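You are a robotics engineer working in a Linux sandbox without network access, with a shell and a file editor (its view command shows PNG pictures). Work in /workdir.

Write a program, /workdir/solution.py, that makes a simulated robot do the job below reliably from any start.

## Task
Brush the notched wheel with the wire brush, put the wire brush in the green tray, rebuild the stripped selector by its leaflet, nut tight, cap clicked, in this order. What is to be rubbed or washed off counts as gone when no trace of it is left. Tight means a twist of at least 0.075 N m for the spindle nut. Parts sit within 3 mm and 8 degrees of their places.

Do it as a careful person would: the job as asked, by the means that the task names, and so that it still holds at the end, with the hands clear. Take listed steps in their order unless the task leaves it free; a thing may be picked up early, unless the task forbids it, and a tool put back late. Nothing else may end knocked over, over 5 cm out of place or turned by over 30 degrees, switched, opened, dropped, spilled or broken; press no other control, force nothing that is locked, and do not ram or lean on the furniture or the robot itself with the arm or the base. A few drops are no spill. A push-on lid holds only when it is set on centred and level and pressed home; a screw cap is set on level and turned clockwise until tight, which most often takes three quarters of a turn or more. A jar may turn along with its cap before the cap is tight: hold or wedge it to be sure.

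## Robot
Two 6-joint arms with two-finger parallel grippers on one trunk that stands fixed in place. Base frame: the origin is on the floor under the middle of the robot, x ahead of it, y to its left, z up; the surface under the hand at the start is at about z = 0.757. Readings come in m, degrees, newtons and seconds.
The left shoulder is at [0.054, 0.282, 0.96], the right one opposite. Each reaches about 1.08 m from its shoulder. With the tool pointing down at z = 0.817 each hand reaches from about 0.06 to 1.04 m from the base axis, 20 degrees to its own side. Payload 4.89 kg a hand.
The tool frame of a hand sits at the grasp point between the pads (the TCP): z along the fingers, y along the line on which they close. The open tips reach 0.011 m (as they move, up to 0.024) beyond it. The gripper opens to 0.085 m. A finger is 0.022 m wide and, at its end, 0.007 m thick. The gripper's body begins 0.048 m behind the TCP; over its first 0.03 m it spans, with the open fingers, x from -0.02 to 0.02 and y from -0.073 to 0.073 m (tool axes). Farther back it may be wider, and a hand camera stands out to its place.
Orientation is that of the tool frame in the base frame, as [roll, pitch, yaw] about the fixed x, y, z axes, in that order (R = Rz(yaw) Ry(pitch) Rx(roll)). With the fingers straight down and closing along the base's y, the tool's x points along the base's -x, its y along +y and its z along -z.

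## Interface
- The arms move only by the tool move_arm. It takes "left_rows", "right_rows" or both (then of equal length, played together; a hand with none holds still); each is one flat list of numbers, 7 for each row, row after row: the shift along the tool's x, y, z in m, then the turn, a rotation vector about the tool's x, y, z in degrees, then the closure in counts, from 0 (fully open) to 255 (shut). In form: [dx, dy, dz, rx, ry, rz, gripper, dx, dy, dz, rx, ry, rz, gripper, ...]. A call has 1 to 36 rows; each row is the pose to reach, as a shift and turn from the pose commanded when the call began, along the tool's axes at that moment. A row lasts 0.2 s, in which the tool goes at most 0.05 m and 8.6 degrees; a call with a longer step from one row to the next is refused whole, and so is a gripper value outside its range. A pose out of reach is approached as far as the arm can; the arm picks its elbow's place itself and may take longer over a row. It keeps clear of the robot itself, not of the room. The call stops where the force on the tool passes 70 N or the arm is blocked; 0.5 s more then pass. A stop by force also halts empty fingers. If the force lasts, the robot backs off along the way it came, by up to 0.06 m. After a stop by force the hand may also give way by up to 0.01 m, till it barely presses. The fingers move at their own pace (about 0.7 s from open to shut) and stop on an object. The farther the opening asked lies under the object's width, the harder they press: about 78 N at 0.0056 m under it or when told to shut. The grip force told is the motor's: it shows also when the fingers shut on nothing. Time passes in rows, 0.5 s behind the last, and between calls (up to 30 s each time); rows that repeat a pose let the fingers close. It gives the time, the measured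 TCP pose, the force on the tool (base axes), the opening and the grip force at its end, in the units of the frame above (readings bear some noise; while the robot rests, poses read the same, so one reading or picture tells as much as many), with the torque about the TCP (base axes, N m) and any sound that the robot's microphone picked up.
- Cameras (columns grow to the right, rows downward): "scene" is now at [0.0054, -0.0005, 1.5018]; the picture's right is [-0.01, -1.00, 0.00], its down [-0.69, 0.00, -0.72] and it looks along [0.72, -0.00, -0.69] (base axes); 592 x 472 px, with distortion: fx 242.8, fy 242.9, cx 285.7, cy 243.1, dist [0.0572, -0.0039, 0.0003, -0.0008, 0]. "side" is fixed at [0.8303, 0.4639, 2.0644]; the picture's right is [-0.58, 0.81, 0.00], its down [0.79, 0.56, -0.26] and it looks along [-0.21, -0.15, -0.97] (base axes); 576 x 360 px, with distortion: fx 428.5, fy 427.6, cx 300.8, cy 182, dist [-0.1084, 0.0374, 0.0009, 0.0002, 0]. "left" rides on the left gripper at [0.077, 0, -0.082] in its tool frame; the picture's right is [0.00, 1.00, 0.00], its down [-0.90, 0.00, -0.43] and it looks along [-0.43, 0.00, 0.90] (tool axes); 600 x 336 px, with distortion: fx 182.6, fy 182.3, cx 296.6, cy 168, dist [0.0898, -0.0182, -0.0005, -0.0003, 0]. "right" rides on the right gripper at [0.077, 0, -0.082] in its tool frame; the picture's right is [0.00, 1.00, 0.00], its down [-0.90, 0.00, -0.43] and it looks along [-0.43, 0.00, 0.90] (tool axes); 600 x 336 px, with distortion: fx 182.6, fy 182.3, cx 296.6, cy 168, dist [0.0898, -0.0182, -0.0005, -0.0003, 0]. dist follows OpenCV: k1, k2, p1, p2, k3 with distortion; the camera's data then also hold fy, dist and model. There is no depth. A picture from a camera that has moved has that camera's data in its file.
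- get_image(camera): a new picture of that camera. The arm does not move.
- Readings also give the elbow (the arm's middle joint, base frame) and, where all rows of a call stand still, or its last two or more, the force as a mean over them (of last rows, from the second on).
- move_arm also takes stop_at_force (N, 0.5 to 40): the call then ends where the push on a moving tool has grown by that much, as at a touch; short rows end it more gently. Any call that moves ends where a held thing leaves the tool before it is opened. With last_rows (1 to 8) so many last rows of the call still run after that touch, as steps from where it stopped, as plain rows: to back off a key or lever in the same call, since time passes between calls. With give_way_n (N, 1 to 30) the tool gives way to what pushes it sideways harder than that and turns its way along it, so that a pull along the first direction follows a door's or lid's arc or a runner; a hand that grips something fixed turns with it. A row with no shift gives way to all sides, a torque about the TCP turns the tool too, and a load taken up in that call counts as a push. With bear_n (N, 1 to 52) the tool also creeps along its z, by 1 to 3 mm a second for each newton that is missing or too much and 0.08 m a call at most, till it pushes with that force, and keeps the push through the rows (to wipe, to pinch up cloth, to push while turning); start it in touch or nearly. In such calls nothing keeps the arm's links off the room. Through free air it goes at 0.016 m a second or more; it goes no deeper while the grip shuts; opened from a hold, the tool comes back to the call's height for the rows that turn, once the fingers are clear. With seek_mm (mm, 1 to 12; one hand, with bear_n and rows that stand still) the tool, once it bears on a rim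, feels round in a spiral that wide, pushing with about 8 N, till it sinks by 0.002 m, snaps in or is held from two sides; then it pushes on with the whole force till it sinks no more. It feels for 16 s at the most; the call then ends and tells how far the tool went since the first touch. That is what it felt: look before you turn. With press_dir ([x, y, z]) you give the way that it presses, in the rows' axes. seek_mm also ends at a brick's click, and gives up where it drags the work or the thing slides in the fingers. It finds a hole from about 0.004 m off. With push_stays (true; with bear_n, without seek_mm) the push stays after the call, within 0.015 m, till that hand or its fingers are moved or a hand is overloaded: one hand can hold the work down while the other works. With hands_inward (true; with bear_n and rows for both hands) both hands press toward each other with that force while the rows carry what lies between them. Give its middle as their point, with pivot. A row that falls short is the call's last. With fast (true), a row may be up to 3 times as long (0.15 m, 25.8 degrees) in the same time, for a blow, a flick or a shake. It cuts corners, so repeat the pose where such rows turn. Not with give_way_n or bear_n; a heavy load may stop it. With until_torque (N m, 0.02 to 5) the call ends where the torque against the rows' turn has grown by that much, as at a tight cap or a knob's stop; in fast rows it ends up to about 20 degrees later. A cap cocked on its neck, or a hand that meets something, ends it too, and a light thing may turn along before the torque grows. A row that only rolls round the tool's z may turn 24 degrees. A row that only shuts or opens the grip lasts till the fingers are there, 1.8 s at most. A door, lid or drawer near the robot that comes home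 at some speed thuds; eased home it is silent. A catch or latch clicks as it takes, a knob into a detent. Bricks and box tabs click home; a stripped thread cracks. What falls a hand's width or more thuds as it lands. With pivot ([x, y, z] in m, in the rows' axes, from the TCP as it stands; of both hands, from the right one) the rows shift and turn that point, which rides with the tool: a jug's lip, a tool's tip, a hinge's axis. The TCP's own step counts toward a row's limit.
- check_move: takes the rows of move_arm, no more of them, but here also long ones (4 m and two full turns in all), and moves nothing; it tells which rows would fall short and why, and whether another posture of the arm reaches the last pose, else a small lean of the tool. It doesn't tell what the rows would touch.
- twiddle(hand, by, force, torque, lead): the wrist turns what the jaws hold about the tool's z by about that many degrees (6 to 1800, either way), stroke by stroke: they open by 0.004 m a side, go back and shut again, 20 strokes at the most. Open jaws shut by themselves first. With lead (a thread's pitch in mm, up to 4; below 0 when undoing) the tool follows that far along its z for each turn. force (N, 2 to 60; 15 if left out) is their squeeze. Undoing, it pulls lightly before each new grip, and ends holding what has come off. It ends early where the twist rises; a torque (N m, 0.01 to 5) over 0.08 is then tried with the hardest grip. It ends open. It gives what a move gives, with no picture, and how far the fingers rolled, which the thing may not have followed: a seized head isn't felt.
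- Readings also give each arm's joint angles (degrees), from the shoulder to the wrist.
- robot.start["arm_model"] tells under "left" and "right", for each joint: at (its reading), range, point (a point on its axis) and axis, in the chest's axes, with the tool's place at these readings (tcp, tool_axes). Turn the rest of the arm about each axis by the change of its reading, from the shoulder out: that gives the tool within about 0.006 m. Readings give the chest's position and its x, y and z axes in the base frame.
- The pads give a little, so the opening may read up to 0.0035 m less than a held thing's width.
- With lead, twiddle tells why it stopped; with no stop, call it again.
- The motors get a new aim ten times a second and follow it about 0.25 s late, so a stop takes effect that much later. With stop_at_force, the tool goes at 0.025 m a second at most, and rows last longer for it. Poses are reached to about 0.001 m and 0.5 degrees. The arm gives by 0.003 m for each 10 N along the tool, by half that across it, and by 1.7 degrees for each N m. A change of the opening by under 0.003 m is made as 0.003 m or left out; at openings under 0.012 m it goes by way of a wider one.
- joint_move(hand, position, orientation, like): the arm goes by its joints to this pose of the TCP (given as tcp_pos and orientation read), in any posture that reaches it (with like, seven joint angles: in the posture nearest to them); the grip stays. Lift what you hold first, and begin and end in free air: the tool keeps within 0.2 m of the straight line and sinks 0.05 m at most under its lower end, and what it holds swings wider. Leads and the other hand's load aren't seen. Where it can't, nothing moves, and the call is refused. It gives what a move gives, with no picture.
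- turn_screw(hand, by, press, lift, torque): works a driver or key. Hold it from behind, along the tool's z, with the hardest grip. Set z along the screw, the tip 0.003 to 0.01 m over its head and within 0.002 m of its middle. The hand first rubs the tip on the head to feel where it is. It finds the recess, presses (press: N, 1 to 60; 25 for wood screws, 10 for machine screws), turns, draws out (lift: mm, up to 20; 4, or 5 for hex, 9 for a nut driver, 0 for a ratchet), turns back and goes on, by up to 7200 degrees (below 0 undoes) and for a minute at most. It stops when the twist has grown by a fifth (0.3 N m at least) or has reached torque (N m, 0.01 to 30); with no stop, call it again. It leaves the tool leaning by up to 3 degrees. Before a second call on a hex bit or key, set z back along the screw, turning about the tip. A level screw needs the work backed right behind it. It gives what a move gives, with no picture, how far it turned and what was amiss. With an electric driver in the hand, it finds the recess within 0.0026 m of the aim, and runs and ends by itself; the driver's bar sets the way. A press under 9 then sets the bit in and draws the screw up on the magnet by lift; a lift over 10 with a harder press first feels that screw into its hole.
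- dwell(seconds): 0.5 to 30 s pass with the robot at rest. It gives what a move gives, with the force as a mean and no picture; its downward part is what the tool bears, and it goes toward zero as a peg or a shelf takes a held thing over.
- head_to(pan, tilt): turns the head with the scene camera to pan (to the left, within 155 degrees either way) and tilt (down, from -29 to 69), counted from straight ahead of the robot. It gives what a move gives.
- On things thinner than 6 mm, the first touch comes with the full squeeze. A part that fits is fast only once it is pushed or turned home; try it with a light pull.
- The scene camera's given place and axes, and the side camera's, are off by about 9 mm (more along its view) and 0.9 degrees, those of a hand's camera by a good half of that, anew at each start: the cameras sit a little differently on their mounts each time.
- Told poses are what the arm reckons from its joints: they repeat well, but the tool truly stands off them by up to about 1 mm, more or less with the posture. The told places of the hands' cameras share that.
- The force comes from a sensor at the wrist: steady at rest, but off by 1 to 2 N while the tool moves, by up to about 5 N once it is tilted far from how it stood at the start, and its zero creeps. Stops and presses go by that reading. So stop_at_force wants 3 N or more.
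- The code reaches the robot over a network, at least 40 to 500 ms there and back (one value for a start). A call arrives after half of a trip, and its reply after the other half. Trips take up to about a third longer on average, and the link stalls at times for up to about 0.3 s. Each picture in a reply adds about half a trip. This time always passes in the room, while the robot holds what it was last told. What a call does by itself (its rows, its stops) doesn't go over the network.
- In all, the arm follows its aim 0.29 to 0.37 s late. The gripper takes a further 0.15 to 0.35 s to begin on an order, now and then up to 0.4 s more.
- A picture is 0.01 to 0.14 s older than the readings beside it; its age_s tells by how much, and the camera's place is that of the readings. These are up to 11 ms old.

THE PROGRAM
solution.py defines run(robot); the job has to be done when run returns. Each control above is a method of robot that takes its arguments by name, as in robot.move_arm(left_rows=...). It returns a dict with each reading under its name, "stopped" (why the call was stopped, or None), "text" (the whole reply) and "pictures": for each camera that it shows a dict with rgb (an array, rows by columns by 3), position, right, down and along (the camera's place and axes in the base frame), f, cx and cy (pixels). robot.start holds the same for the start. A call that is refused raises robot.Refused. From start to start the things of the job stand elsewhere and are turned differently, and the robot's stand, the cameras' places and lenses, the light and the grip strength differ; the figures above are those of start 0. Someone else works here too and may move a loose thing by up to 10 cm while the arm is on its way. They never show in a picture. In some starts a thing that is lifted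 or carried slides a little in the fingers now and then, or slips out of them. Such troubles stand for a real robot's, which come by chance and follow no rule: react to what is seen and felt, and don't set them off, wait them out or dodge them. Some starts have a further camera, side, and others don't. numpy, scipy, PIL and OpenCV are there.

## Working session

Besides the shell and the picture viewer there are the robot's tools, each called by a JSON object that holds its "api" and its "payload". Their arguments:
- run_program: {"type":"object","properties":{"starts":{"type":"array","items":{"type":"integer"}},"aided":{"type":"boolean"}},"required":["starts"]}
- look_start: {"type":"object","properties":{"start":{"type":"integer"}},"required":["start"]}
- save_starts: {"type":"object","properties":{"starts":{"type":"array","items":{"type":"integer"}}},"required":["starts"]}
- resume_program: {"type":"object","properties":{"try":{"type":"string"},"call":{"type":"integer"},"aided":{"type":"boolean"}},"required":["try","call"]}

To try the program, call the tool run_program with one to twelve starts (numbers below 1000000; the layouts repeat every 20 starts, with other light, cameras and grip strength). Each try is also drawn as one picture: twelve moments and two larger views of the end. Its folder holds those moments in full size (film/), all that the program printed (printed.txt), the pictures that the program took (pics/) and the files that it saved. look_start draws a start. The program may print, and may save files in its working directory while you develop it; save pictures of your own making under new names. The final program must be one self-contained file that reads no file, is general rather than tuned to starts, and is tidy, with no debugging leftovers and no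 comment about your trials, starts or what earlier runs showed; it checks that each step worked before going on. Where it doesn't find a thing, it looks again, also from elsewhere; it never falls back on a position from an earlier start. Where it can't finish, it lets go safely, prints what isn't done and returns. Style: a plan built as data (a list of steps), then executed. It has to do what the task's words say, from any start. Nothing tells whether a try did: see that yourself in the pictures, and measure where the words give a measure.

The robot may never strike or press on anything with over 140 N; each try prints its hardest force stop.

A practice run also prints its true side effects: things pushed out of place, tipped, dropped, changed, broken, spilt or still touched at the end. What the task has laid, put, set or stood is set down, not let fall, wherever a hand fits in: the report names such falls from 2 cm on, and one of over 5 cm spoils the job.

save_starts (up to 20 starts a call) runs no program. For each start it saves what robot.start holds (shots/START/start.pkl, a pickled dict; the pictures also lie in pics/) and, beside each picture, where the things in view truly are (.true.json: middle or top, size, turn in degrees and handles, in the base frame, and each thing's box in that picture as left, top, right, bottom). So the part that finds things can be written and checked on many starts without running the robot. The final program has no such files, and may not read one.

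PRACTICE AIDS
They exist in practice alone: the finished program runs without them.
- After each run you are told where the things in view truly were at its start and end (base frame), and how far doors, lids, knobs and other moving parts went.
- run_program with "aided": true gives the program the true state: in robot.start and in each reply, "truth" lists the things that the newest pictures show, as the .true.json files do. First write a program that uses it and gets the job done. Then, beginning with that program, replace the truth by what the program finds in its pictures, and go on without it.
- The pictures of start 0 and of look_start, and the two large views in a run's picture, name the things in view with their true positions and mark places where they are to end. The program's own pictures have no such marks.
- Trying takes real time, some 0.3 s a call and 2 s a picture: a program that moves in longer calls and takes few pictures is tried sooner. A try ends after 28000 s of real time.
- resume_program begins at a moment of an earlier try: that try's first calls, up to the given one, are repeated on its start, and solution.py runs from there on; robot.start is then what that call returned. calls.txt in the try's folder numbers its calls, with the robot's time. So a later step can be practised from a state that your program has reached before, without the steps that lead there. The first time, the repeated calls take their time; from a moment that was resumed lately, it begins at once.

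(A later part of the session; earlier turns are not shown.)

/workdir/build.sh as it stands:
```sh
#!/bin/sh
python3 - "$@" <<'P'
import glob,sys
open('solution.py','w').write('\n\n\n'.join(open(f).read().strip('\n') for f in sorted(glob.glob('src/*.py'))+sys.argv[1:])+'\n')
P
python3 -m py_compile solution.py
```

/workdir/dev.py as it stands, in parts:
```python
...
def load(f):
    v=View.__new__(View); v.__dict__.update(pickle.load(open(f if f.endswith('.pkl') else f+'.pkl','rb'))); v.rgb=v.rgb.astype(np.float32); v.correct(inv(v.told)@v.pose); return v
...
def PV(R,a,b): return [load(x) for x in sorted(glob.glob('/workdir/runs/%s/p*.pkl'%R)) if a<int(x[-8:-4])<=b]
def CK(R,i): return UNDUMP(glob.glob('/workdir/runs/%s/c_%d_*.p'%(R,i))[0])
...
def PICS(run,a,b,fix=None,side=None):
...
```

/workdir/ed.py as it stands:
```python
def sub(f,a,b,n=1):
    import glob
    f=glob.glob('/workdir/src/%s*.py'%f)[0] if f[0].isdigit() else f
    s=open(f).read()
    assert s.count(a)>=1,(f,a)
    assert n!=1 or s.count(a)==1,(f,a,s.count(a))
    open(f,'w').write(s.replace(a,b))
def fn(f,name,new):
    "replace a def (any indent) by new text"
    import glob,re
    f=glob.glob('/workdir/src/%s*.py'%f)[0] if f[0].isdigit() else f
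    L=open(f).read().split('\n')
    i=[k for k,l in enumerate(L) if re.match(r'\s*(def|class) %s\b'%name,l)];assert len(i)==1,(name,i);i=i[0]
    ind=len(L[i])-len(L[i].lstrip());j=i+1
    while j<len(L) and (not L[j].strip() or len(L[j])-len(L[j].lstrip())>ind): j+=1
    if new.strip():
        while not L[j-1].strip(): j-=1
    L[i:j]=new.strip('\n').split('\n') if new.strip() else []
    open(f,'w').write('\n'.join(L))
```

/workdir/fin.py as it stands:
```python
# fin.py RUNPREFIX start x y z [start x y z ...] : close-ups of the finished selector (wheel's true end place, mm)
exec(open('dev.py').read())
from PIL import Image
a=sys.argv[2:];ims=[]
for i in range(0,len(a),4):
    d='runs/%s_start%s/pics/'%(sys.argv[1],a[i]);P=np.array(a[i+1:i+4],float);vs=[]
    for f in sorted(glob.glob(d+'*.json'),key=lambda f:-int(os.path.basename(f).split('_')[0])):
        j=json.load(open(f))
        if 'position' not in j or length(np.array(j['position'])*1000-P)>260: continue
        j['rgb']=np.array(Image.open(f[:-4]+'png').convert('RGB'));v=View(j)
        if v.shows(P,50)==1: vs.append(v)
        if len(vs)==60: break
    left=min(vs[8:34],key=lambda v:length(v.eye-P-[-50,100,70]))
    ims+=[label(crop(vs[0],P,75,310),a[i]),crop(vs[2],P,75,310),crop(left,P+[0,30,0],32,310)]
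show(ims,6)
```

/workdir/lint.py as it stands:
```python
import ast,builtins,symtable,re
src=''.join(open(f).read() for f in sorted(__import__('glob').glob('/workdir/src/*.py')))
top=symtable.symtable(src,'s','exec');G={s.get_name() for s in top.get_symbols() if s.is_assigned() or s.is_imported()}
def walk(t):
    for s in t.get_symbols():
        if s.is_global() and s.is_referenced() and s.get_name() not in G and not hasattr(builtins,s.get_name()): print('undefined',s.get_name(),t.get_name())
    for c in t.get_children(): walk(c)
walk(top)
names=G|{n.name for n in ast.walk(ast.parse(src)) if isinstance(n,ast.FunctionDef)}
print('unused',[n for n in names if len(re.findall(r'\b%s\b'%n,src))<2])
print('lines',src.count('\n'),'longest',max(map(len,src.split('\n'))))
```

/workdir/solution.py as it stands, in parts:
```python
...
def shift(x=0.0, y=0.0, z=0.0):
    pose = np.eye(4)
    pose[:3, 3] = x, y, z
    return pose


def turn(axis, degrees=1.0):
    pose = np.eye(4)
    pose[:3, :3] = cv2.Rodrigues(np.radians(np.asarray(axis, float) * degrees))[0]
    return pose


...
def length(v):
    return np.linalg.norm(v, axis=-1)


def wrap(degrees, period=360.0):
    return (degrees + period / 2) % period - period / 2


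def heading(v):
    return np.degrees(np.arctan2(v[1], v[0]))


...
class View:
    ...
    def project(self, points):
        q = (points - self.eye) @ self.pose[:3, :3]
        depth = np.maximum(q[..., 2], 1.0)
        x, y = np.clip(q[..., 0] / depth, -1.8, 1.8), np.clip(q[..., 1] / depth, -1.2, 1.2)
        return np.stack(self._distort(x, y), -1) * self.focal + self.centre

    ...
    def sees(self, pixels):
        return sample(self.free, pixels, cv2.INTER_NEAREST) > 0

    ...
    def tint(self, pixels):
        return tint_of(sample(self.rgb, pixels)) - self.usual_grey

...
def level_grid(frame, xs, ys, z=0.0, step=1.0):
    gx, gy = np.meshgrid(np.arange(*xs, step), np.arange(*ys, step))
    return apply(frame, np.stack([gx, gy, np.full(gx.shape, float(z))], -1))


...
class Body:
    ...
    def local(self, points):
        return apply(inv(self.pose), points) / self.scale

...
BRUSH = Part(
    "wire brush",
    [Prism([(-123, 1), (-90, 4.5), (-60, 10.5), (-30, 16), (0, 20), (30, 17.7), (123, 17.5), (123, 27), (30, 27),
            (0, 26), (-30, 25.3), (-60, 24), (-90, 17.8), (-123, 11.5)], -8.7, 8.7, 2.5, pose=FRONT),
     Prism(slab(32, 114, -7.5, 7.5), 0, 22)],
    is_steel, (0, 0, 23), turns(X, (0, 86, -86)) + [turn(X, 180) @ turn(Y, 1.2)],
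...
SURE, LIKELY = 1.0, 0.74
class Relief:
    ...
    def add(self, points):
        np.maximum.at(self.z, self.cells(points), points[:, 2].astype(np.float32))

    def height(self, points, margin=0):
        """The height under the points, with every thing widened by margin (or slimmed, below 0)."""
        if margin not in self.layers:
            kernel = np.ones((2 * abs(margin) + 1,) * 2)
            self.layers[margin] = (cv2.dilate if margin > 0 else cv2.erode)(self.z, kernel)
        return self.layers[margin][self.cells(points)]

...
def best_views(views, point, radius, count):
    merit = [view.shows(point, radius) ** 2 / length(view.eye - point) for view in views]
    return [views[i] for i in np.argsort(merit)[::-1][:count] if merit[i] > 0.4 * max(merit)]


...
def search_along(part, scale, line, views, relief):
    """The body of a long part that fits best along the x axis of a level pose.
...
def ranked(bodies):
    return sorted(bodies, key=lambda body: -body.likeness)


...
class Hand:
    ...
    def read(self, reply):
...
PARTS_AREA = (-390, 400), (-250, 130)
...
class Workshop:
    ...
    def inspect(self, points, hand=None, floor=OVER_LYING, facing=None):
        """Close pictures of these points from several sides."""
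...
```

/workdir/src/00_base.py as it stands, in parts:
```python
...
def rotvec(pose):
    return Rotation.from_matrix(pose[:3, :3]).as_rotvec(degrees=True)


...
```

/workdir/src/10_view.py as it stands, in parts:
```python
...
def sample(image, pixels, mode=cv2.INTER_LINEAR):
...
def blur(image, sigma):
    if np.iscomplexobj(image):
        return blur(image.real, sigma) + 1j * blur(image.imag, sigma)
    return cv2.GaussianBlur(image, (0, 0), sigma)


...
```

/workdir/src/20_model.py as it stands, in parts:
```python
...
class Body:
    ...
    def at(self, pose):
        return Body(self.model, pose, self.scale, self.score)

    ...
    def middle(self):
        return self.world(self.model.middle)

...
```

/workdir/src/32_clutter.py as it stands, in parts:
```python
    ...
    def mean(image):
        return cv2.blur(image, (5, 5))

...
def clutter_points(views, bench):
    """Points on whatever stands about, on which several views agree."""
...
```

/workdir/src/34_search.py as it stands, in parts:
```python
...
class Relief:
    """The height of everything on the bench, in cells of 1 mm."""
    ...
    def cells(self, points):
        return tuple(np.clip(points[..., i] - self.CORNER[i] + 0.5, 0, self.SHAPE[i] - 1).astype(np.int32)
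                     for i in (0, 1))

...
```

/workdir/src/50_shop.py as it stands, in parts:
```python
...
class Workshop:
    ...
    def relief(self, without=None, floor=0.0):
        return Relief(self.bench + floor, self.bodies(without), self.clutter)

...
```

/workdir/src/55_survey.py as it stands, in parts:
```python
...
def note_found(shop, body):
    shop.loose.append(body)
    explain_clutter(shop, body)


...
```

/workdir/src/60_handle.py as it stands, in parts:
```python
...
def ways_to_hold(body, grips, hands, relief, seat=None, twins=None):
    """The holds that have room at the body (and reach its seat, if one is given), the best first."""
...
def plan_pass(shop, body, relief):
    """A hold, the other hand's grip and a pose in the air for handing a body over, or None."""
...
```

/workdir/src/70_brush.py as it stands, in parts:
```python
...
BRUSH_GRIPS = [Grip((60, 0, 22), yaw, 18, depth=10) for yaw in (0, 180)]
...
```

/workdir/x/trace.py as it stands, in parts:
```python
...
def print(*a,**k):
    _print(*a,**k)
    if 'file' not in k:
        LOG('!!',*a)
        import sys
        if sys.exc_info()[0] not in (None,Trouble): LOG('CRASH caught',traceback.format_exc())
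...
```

View /workdir/v/a.png

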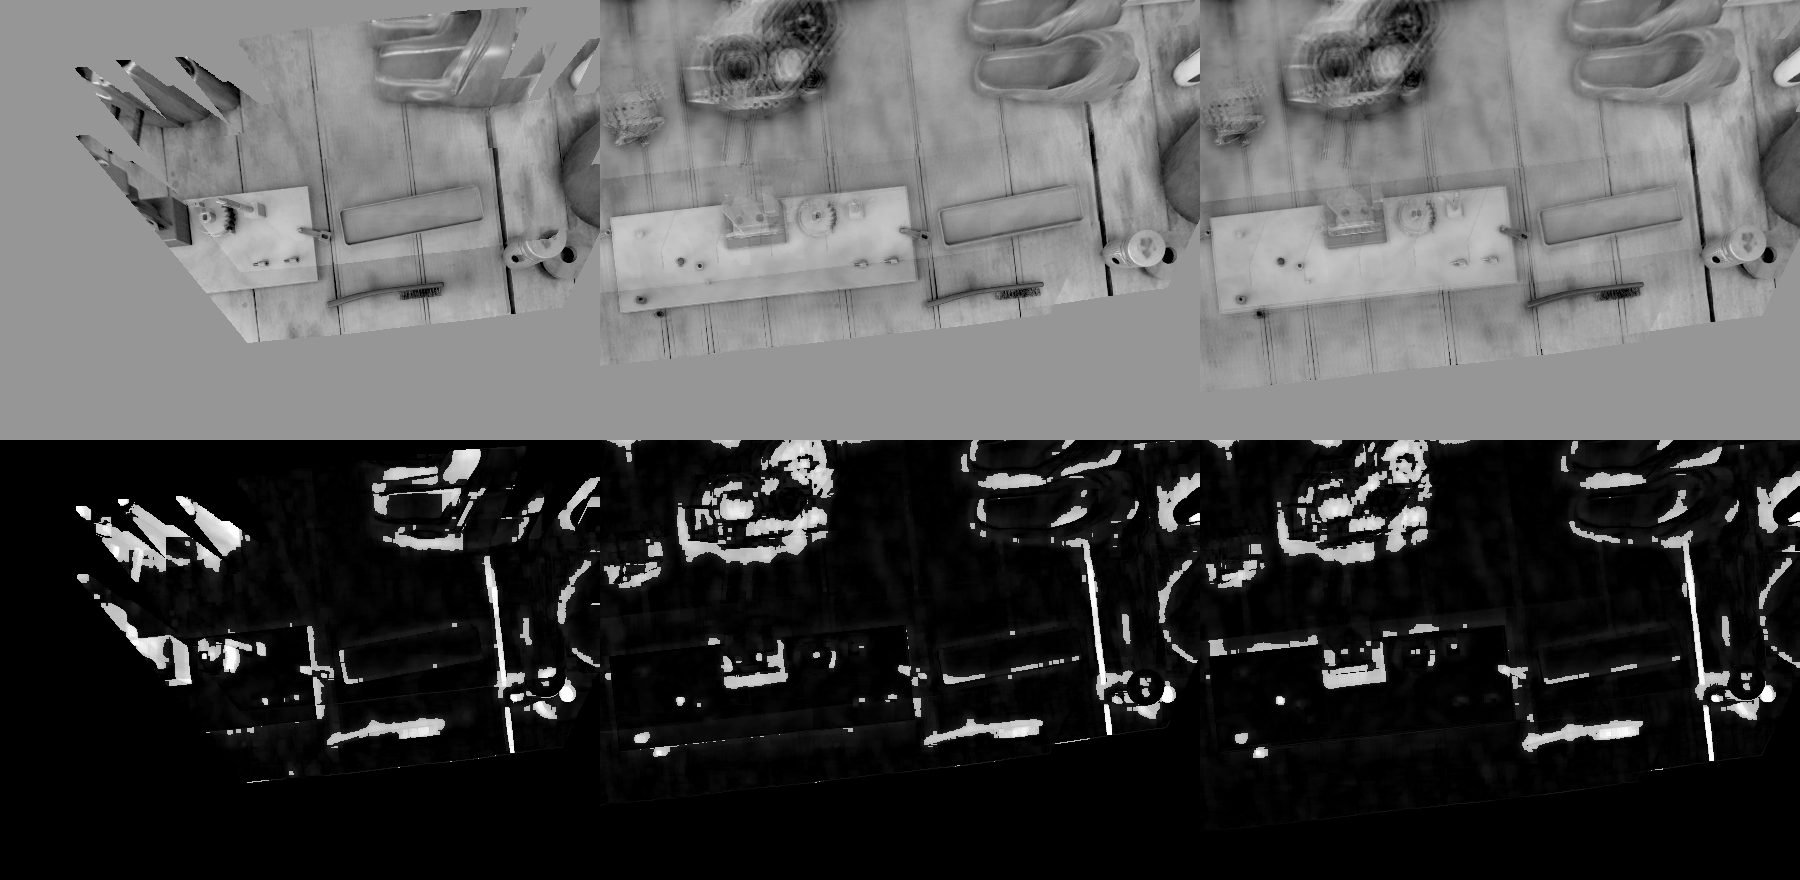

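```bash
cd /workdir && cp solution.py bak/solution041.py && cat > t.py <<'E'
from ed import sub,fn
sub('34','''def find_ridges(''','''def dark_points(views, height):
    """Points at this height on whatever is darker than its surroundings and wider than a crack."""
    grid = level_grid(shift(750, 0, height), (-600, 600), (-700, 700), 0, 2)
    light, total = 0, 1e-9
    for view in views:
        pixels = view.project(grid)
        weight = view.sees(pixels) * (200 / length(grid - view.eye)) ** 6
        light += weight * view.tint(pixels)[..., 0]
        total += weight
    fine, coarse = (cv2.morphologyEx(light / total, cv2.MORPH_CLOSE, np.ones((size, size))) for size in (4, 25))
    return grid[coarse - fine > 0.3]


def find_ridges(''')
fn('55','spot_brush','''def brush_among(shop, views, cloud):
    """Look closely at the ridges in the cloud until one proves to be the brush; gives it, or None."""
    ground, lines = shop.ground(), []
    in_reach = np.min([length(cloud - hand.base) for hand in shop.hands], axis=0) < 1110
    stands_out = cloud[:, 2] > ground.height(cloud, 4) + 6
    cloud = cloud[in_reach & stands_out & (shop.board.local(cloud)[:, 0] > PARTS_AREA[0][0])]
    for line in find_ridges(cloud, shop.bench, 220 * shop.scale):
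        if all(length((line - other)[:3, 3]) > 60 for other in lines):
            lines.append(line)
    guesses = [search_along(BRUSH, shop.scale, line, best_views(views, line[:3, 3], 100, 3), ground)
               for line in lines[:4]]
    found = []
    for guess in ranked(guesses)[:3]:
        if guess.likeness > 0.5 * LIKELY and all(body.likeness < SURE for body in found):
            found.append(search_along(BRUSH, shop.scale, guess.line, shop.inspect(guess.feelers), ground))
    return next((body for body in ranked(found) if body.likeness > LIKELY), None)


def spot_brush(shop, views, cloud):
    """Look for the brush among the raised things, and then among the dark ones."""
    brush = brush_among(shop, views, cloud) or brush_among(shop, views, dark_points(views, shop.bench + 16))
    if brush:
        note_found(shop, brush)
''')
E
PYTHONPATH=. python3 t.py && grep -n "def brush_among" -A30 src/55_survey.py | tail -14
cat > t.py <<'E'
exec(open('dev.py').read())
def lines_of(shop,views):
    cloud=dark_points(views,shop.bench+16);ground,lines=shop.ground(),[]
    cloud=cloud[(np.min([length(cloud-h.base) for h in shop.hands],axis=0)<1110)&(cloud[:,2]>ground.height(cloud,4)+6)&(shop.board.local(cloud)[:,0]>PARTS_AREA[0][0])]
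    for l in find_ridges(cloud,shop.bench,220*shop.scale):
        if all(length((l-o)[:3,3])>60 for o in lines): lines.append(l)
    return lines
def rank(lines,T):
    return [(i,*(inv(l)@T)[:2,3].round().tolist(),round(wrap(heading((inv(l)@T)[:3,0]),180))) for i,l in enumerate(lines) if abs((inv(l)@T)[0,3])<100 and abs((inv(l)@T)[1,3])<30 and abs(wrap(heading((inv(l)@T)[:3,0]),180))<10][:1]
done=set()
for d in sorted(glob.glob('runs/03[0-8]*')+glob.glob('runs/02[67]*'))[::-1]:
    R=d[5:];lay=int(R.split('start')[1])%20
    if lay in done or not glob.glob(d+'/c_1_*') or not glob.glob(d+'/c_2_*'): continue
    shop=CK(R,2);n=int(glob.glob(d+'/c_1_*')[0].split('_')[-2]);vs=PV(R,n,n+70)[:22]
    if len(vs)<22: continue
    done.add(lay);b=[b for b in shop.loose if b.model is BRUSH][0]
    print(lay,R,rank(lines_of(shop,vs),b.line),flush=True)
    if lay==18:
        fx,z=pickle.load(open('fix218.p','rb'))
        for a,c in((312,322),(354,404),(429,478)): print('   218:',rank(lines_of(shop,PICS('044_start218',a,c,fx)),shift(599,-272,766)@turn(Z,-84)),shop.bench,z)
E
time python3 t.py
```

```text
124-
125-def spot_brush(shop, views, cloud):
126-    """Look for the brush among the raised things, and then among the dark ones."""
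127-    brush = brush_among(shop, views, cloud) or brush_among(shop, views, dark_points(views, shop.bench + 16))
128-    if brush:
129-        note_found(shop, brush)
130-
131-
132-def unknown_lumps(shop, views, grid, least):
133-    hulls, clutter = [hull for body in shop.bodies() for hull in body.hulls], Relief(shop.bench, (), shop.clutter)
134-    lumps = find_lumps(views, shop.ground(), grid, hulls[1:], least)
135-    return [lump for lump in lumps if np.median(clutter.height(lump, 25)) < shop.bench + 45]
136-
137-
3 038_start83 [(13, 28.0, 0.0, -4)]
13 038_start73 []
12 038_start72 []
11 038_start71 [(0, 26.0, 8.0, 2)]
10 038_start70 [(0, 23.0, -5.0, -3)]
9 038_start69 [(7, 64.0, 3.0, -1)]
7 037_start67 [(0, 12.0, -3.0, -6)]
6 037_start66 [(3, 54.0, 5.0, 3)]
5 037_start65 [(0, 11.0, 8.0, 3)]
2 037_start62 [(2, 18.0, 0.0, 1)]
0 037_start60 [(1, -9.0, 0.0, -6)]
16 035_start56 [(10, 42.0, -6.0, -4)]
14 035_start54 [(1, 6.0, 10.0, 0)]
8 035_start48 [(10, -31.0, -12.0, 0)]
1 035_start41 [(3, 8.0, -2.0, -4)]
19 032_start39 []
18 032_start38 [(3, 7.0, -4.0, -6)]
   218: [(1, 15.0, 8.0, 0)] 757.0477178055694 756.9387164695487
   218: [(1, 12.0, 11.0, 0)] 757.0477178055694 756.9387164695487
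   218: [(1, 9.0, 5.0, 0)] 757.0477178055694 756.9387164695487
17 032_start37 [(1, 9.0, -5.0, 1)]
15 032_start35 [(0, -1.0, 7.0, -1)]
4 030_start4 []
real	0m39.899s
user	0m39.519s
sys	0m0.493s
```

```bash
cd /workdir && cat > t2.py <<'E'
s=open('t.py').read()
s=s.replace("def lines_of(shop,views):\n    cloud=dark_points(views,shop.bench+16);ground,lines=shop.ground(),[]",'''def dm(views,height):
    grid = level_grid(shift(750, 0, height), (-600, 600), (-700, 700), 0, 2)
    light, total = 0, 1e-9
    for view in views:
        pixels = view.project(grid)
        weight = view.sees(pixels) * (200 / length(grid - view.eye)) ** 6
        light += weight * view.tint(pixels)[..., 0]
        total += weight
    return grid,light/total
def lines_of(shop,views):
    grid,l=dm(views,shop.bench+16);o=[];tall=Relief(shop.bench,(),shop.clutter)
    for n,th,cl in((4,.2,0),(4,.3,1),(4,.2,1),(4,.14,1),(6,.2,1),(6,.14,1)):
        f,c=(cv2.morphologyEx(l,cv2.MORPH_CLOSE,np.ones((k,k))) for k in(n,25));p=grid[c-f>th]
        if cl: p=p[tall.height(p,10)<shop.bench+50]
        o.append(lines_of1(shop,p))
    return o
def lines_of1(shop,cloud):
    ground,lines=shop.ground(),[]''')
s=s.replace("def rank(lines,T):","def rank(L,T): return [(rank1(l,T)+[(99,)])[0][0] for l in L]\ndef rank1(lines,T):")
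exec(s)
E
time python3 t2.py
```

```text
3 038_start83 [4, 99, 4, 99, 7, 99]
13 038_start73 [99, 8, 99, 99, 6, 99]
12 038_start72 [4, 99, 3, 3, 99, 2]
11 038_start71 [1, 0, 1, 5, 0, 4]
10 038_start70 [0, 0, 0, 7, 0, 6]
9 038_start69 [6, 3, 4, 8, 4, 7]
7 037_start67 [1, 0, 1, 3, 2, 2]
6 037_start66 [3, 3, 3, 99, 3, 99]
5 037_start65 [2, 0, 2, 99, 2, 99]
2 037_start62 [5, 2, 3, 7, 3, 6]
0 037_start60 [4, 1, 4, 99, 2, 99]
16 035_start56 [9, 11, 10, 99, 99, 99]
14 035_start54 [3, 0, 2, 4, 1, 5]
8 035_start48 [99, 4, 99, 99, 99, 99]
1 035_start41 [2, 3, 2, 3, 3, 2]
19 032_start39 [99, 99, 99, 99, 99, 99]
18 032_start38 [3, 2, 3, 7, 3, 3]
   218: [99, 1, 3, 99, 2, 99] 757.0477178055694 756.9387164695487
   218: [4, 1, 3, 99, 1, 99] 757.0477178055694 756.9387164695487
   218: [99, 1, 99, 99, 99, 99] 757.0477178055694 756.9387164695487
17 032_start37 [3, 1, 3, 6, 2, 7]
15 032_start35 [2, 0, 2, 8, 1, 8]
4 030_start4 [7, 11, 6, 99, 10, 4]
real	1m19.004s
user	1m34.201s
sys	0m0.540s
```

```bash
cd /workdir && cat > t3.py <<'E'
exec(open('dev.py').read())
def dm(views,height):
    grid = level_grid(shift(750, 0, height), (-600, 600), (-700, 700), 0, 2)
    light, total = 0, 1e-9
    for view in views:
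        pixels = view.project(grid)
        weight = view.sees(pixels) * (200 / length(grid - view.eye)) ** 6
        light += weight * view.tint(pixels)[..., 0]
        total += weight
    f,c=(cv2.morphologyEx(light/total,cv2.MORPH_CLOSE,np.ones((k,k))) for k in(4,25))
    return [grid[c-f>t] for t in(.2,.25,.3,.4)]
def sets(shop,vs):
    g=shop.ground()
    return [c[(np.min([length(c-h.base) for h in shop.hands],axis=0)<1110)&(c[:,2]>g.height(c,4)+6)&(shop.board.local(c)[:,0]>PARTS_AREA[0][0])].astype(np.float32) for c in [clutter_points(vs,shop.bench)]+dm(vs,shop.bench+16)]
done=set();out=[]
for d in sorted(glob.glob('runs/03[0-8]*'))[::-1]:
    R=d[5:];lay=int(R.split('start')[1])%20
    if lay in done or lay%2!=int(sys.argv[1]) or not glob.glob(d+'/c_1_*') or not glob.glob(d+'/c_2_*'): continue
    shop=CK(R,2);n=int(glob.glob(d+'/c_1_*')[0].split('_')[-2]);vs=PV(R,n,n+70)[:22]
    done.add(lay);b=[b for b in shop.loose if b.model is BRUSH][0]
    out.append((lay,shop.bench,shop.scale,b.line,sets(shop,vs)))
    if lay==18:
        fx,z=pickle.load(open('fix218.p','rb'))
        for a,c in((312,322),(354,404),(429,478)): out.append((218,shop.bench,shop.scale,shift(599,-272,766)@turn(Z,-84),sets(shop,PICS('044_start218',a,c,fx,'right'))))
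pickle.dump(out,open('ridge%s.p'%sys.argv[1],'wb'))
E
time (python3 t3.py 0 & python3 t3.py 1; wait)
cat > t4.py <<'E'
exec(open('dev.py').read())
def ridges(cloud,bench,span):
    step, centre, reach = 3.0, np.array([750, 0, bench]), 600
    cloud = cloud[length(cloud - centre) < reach - step] - centre
    heights = np.zeros((int(2 * reach / step),) * 2, np.float32)
    np.maximum.at(heights, tuple(((cloud[:, 1::-1] + reach) / step + 0.5).astype(int).T), cloud[:, 2])
    V=[[],[],[]]
    for yaw in range(0, 180, 3):
        grid = level_grid(turn(Z, yaw), (-reach, reach), (-reach, reach), 0, step)
        turned = sample(heights, (grid[..., :2] + reach) / step, cv2.INTER_NEAREST)
        low, tall, taken = (cv2.blur(cells.astype(np.float32), (int(span / step), 5)) for cells in ((turned > 9) & (turned < 42), turned >= 42, turned > 12))
        fit = low - tall - sum(np.roll(taken, rows, 0) for rows in (-11, -7, 7, 11))
        f2=fit-sum(np.roll(low,k*int(span/step+10),1) for k in(-1,1))*.7
        for o,f,m in zip(V,(fit,fit,f2),(fit.max(),cv2.dilate(fit,np.ones((25,161))),cv2.dilate(f2,np.ones((25,161))))):
            k=(f==m)&(f>.08);o+=[(a,shift(*centre+g)@turn(Z,yaw)) for a,g in zip(f[k],grid[k])]
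    return [[p for f,p in sorted(o,key=lambda e:-e[0])] for o in V]
def rank(L,T):
    lines=[]
    for l in L:
        if all(length((l-o)[:3,3])>60 for o in lines):
            d=inv(l)@T
            if abs(d[0,3])<100 and abs(d[1,3])<30 and abs(wrap(heading(d[:3,0]),180))<10: return len(lines)
            lines.append(l)
            if len(lines)>9: break
    return '-'
for lay,b,s,T,S in pickle.load(open('ridge0.p','rb'))+pickle.load(open('ridge1.p','rb')):
    print('%3d'%lay,'   '.join(' '.join(str(rank(L,T)) for L in ridges(c,b,220*s)) for c in S),flush=True)
E
time python3 t4.py
```

```text
 12 0 0 0   4 7 1   - - 9   - - -   - - -
 10 0 0 0   0 0 0   0 0 0   0 0 1   7 8 -
  6 0 0 0   3 3 4   3 3 2   3 3 3   3 3 2
  2 1 1 0   5 5 3   3 3 1   2 2 0   1 1 0
  0 0 0 0   4 4 5   1 1 1   1 1 0   2 2 1
 16 0 0 0   9 - -   8 - -   - - -   6 9 -
 14 0 0 0   3 3 -   1 1 4   1 1 3   2 2 7
  8 0 0 0   - - -   - - -   - - -   - - -
 18 0 0 0   3 3 -   2 2 8   3 3 3   - 6 6
218 2 3 3   - 5 9   2 2 2   1 1 2   1 1 2
218 - - -   5 2 -   1 1 2   1 1 1   1 1 1
218 2 3 3   - 9 7   - 4 1   2 2 0   1 1 0
  4 0 0 0   7 - 6   8 - -   9 - -   - - -
  3 0 0 0   4 6 6   7 - -   - - -   7 - -
 13 0 0 0   - - -   - - -   - - -   - - -
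 11 0 0 0   1 1 7   0 0 3   0 0 4   4 3 9
  9 0 0 0   6 6 5   8 9 9   8 - 6   - - -
  7 0 0 0   1 1 -   1 1 2   0 0 0   2 2 0
  5 0 0 0   2 4 3   0 0 0   0 0 0   0 0 0
  1 0 0 0   2 4 -   3 3 -   3 4 -   5 5 -
 19 0 0 0   - - -   - - -   - 5 -   - - -
 17 0 0 0   3 4 2   2 2 1   1 1 0   2 2 2
 15 0 0 0   2 2 3   0 0 0   0 0 0   0 0 0
real	3m5.910s
user	5m52.255s
sys	0m1.504s

real	1m10.230s
user	1m7.064s
sys	0m3.316s
```

```bash
cd /workdir && cat > t.py <<'E'
exec(open('dev.py').read())
shop=CK('032_start38',2);fx,z=pickle.load(open('fix218.p','rb'))
for a,c in((312,322),(354,373),(429,443)):
    vs=PICS('044_start218',a,c,fx,'right')
    shop.inspect=lambda pts:best_views(vs,pts.mean(0),100,4)
    b=brush_among(shop,vs,dark_points(vs,shop.bench+16));print(b and (b.middle.round(),round(b.likeness,2),rotvec(inv(b.line)@b.pose).round()))
for h in shop.hands: h.load=None
shop.loose=[x for x in shop.loose if x.model is not BRUSH]+[b];rel=shop.relief(without=b)
print('direct',len(ways_to_hold(b,BRUSH_GRIPS,[shop.right],rel)),'carries',len(ways_to_hold(b,BRUSH.carries,shop.hands,rel)),'pass',bool(plan_pass(shop,b,rel)))
print(brush_among(shop,vs,np.zeros((0,3))))
E
python3 t.py; ./build.sh && python3 lint.py
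python3 fin.py 044 216 691 96 845 217 729 247 841 219 712 284 830
python3 - <<'E'
import cv2,numpy as np
a=cv2.imread('v/a.png');f=[cv2.resize(cv2.imread('runs/044_start%d/film.png'%s)[620:980,640:],(930,523)) for s in(216,217)]
cv2.imwrite('v/a.png',np.vstack([a,np.hstack(f)]))
E
```

```text
(array([ 599., -271.,  767.]), np.float64(1.32), array([-89.,  -0.,  -0.]))
(array([ 601., -279.,  768.]), np.float64(1.2), array([-88.,  -1.,  -1.]))
(array([ 598., -263.,  767.]), np.float64(1.24), array([-88.,  -0.,  -0.]))
direct 0 carries 0 pass True
None
unused []
lines 2472 longest 120
```

View /workdir/v/a.png

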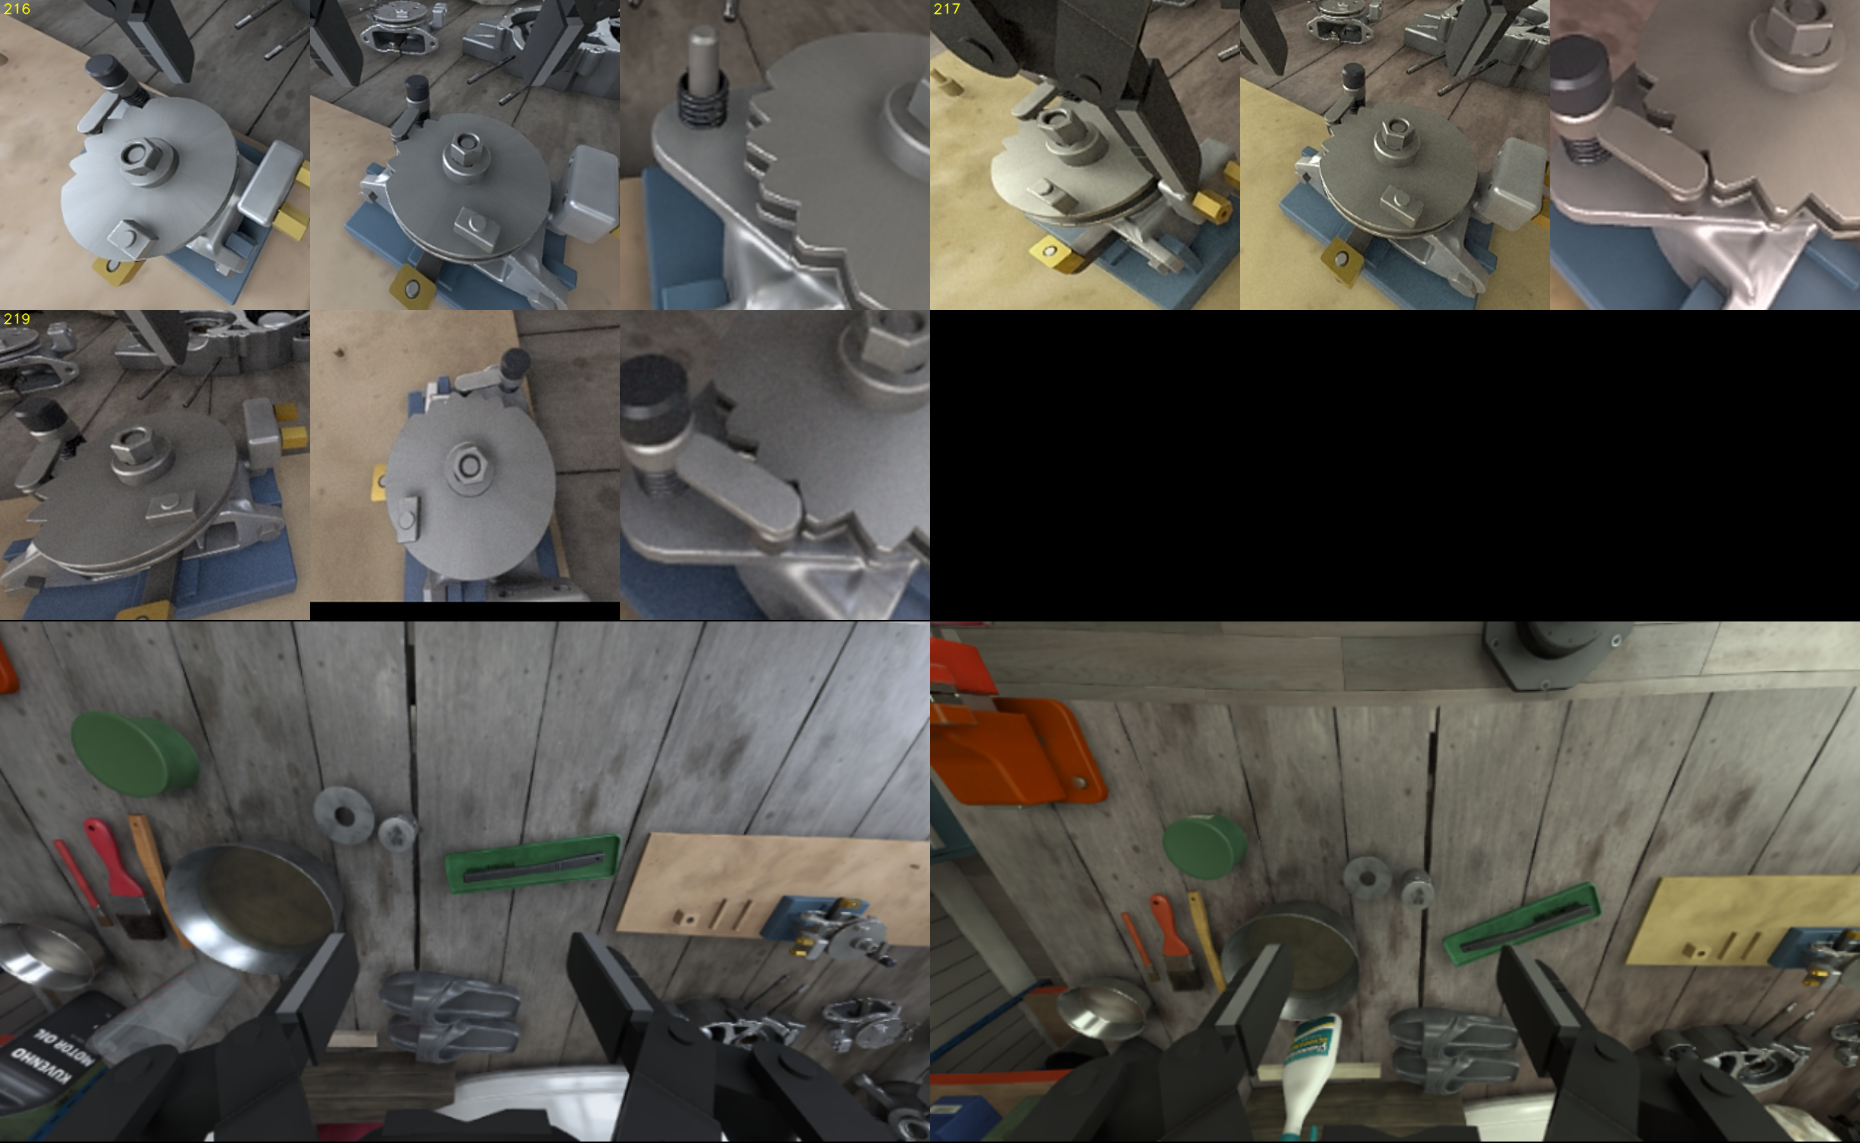

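```bash
cd /workdir && rm -rf bak/src045 && cp -r src bak/src045 && cp solution.py bak/solution045.py
```

```text
(no output)
```

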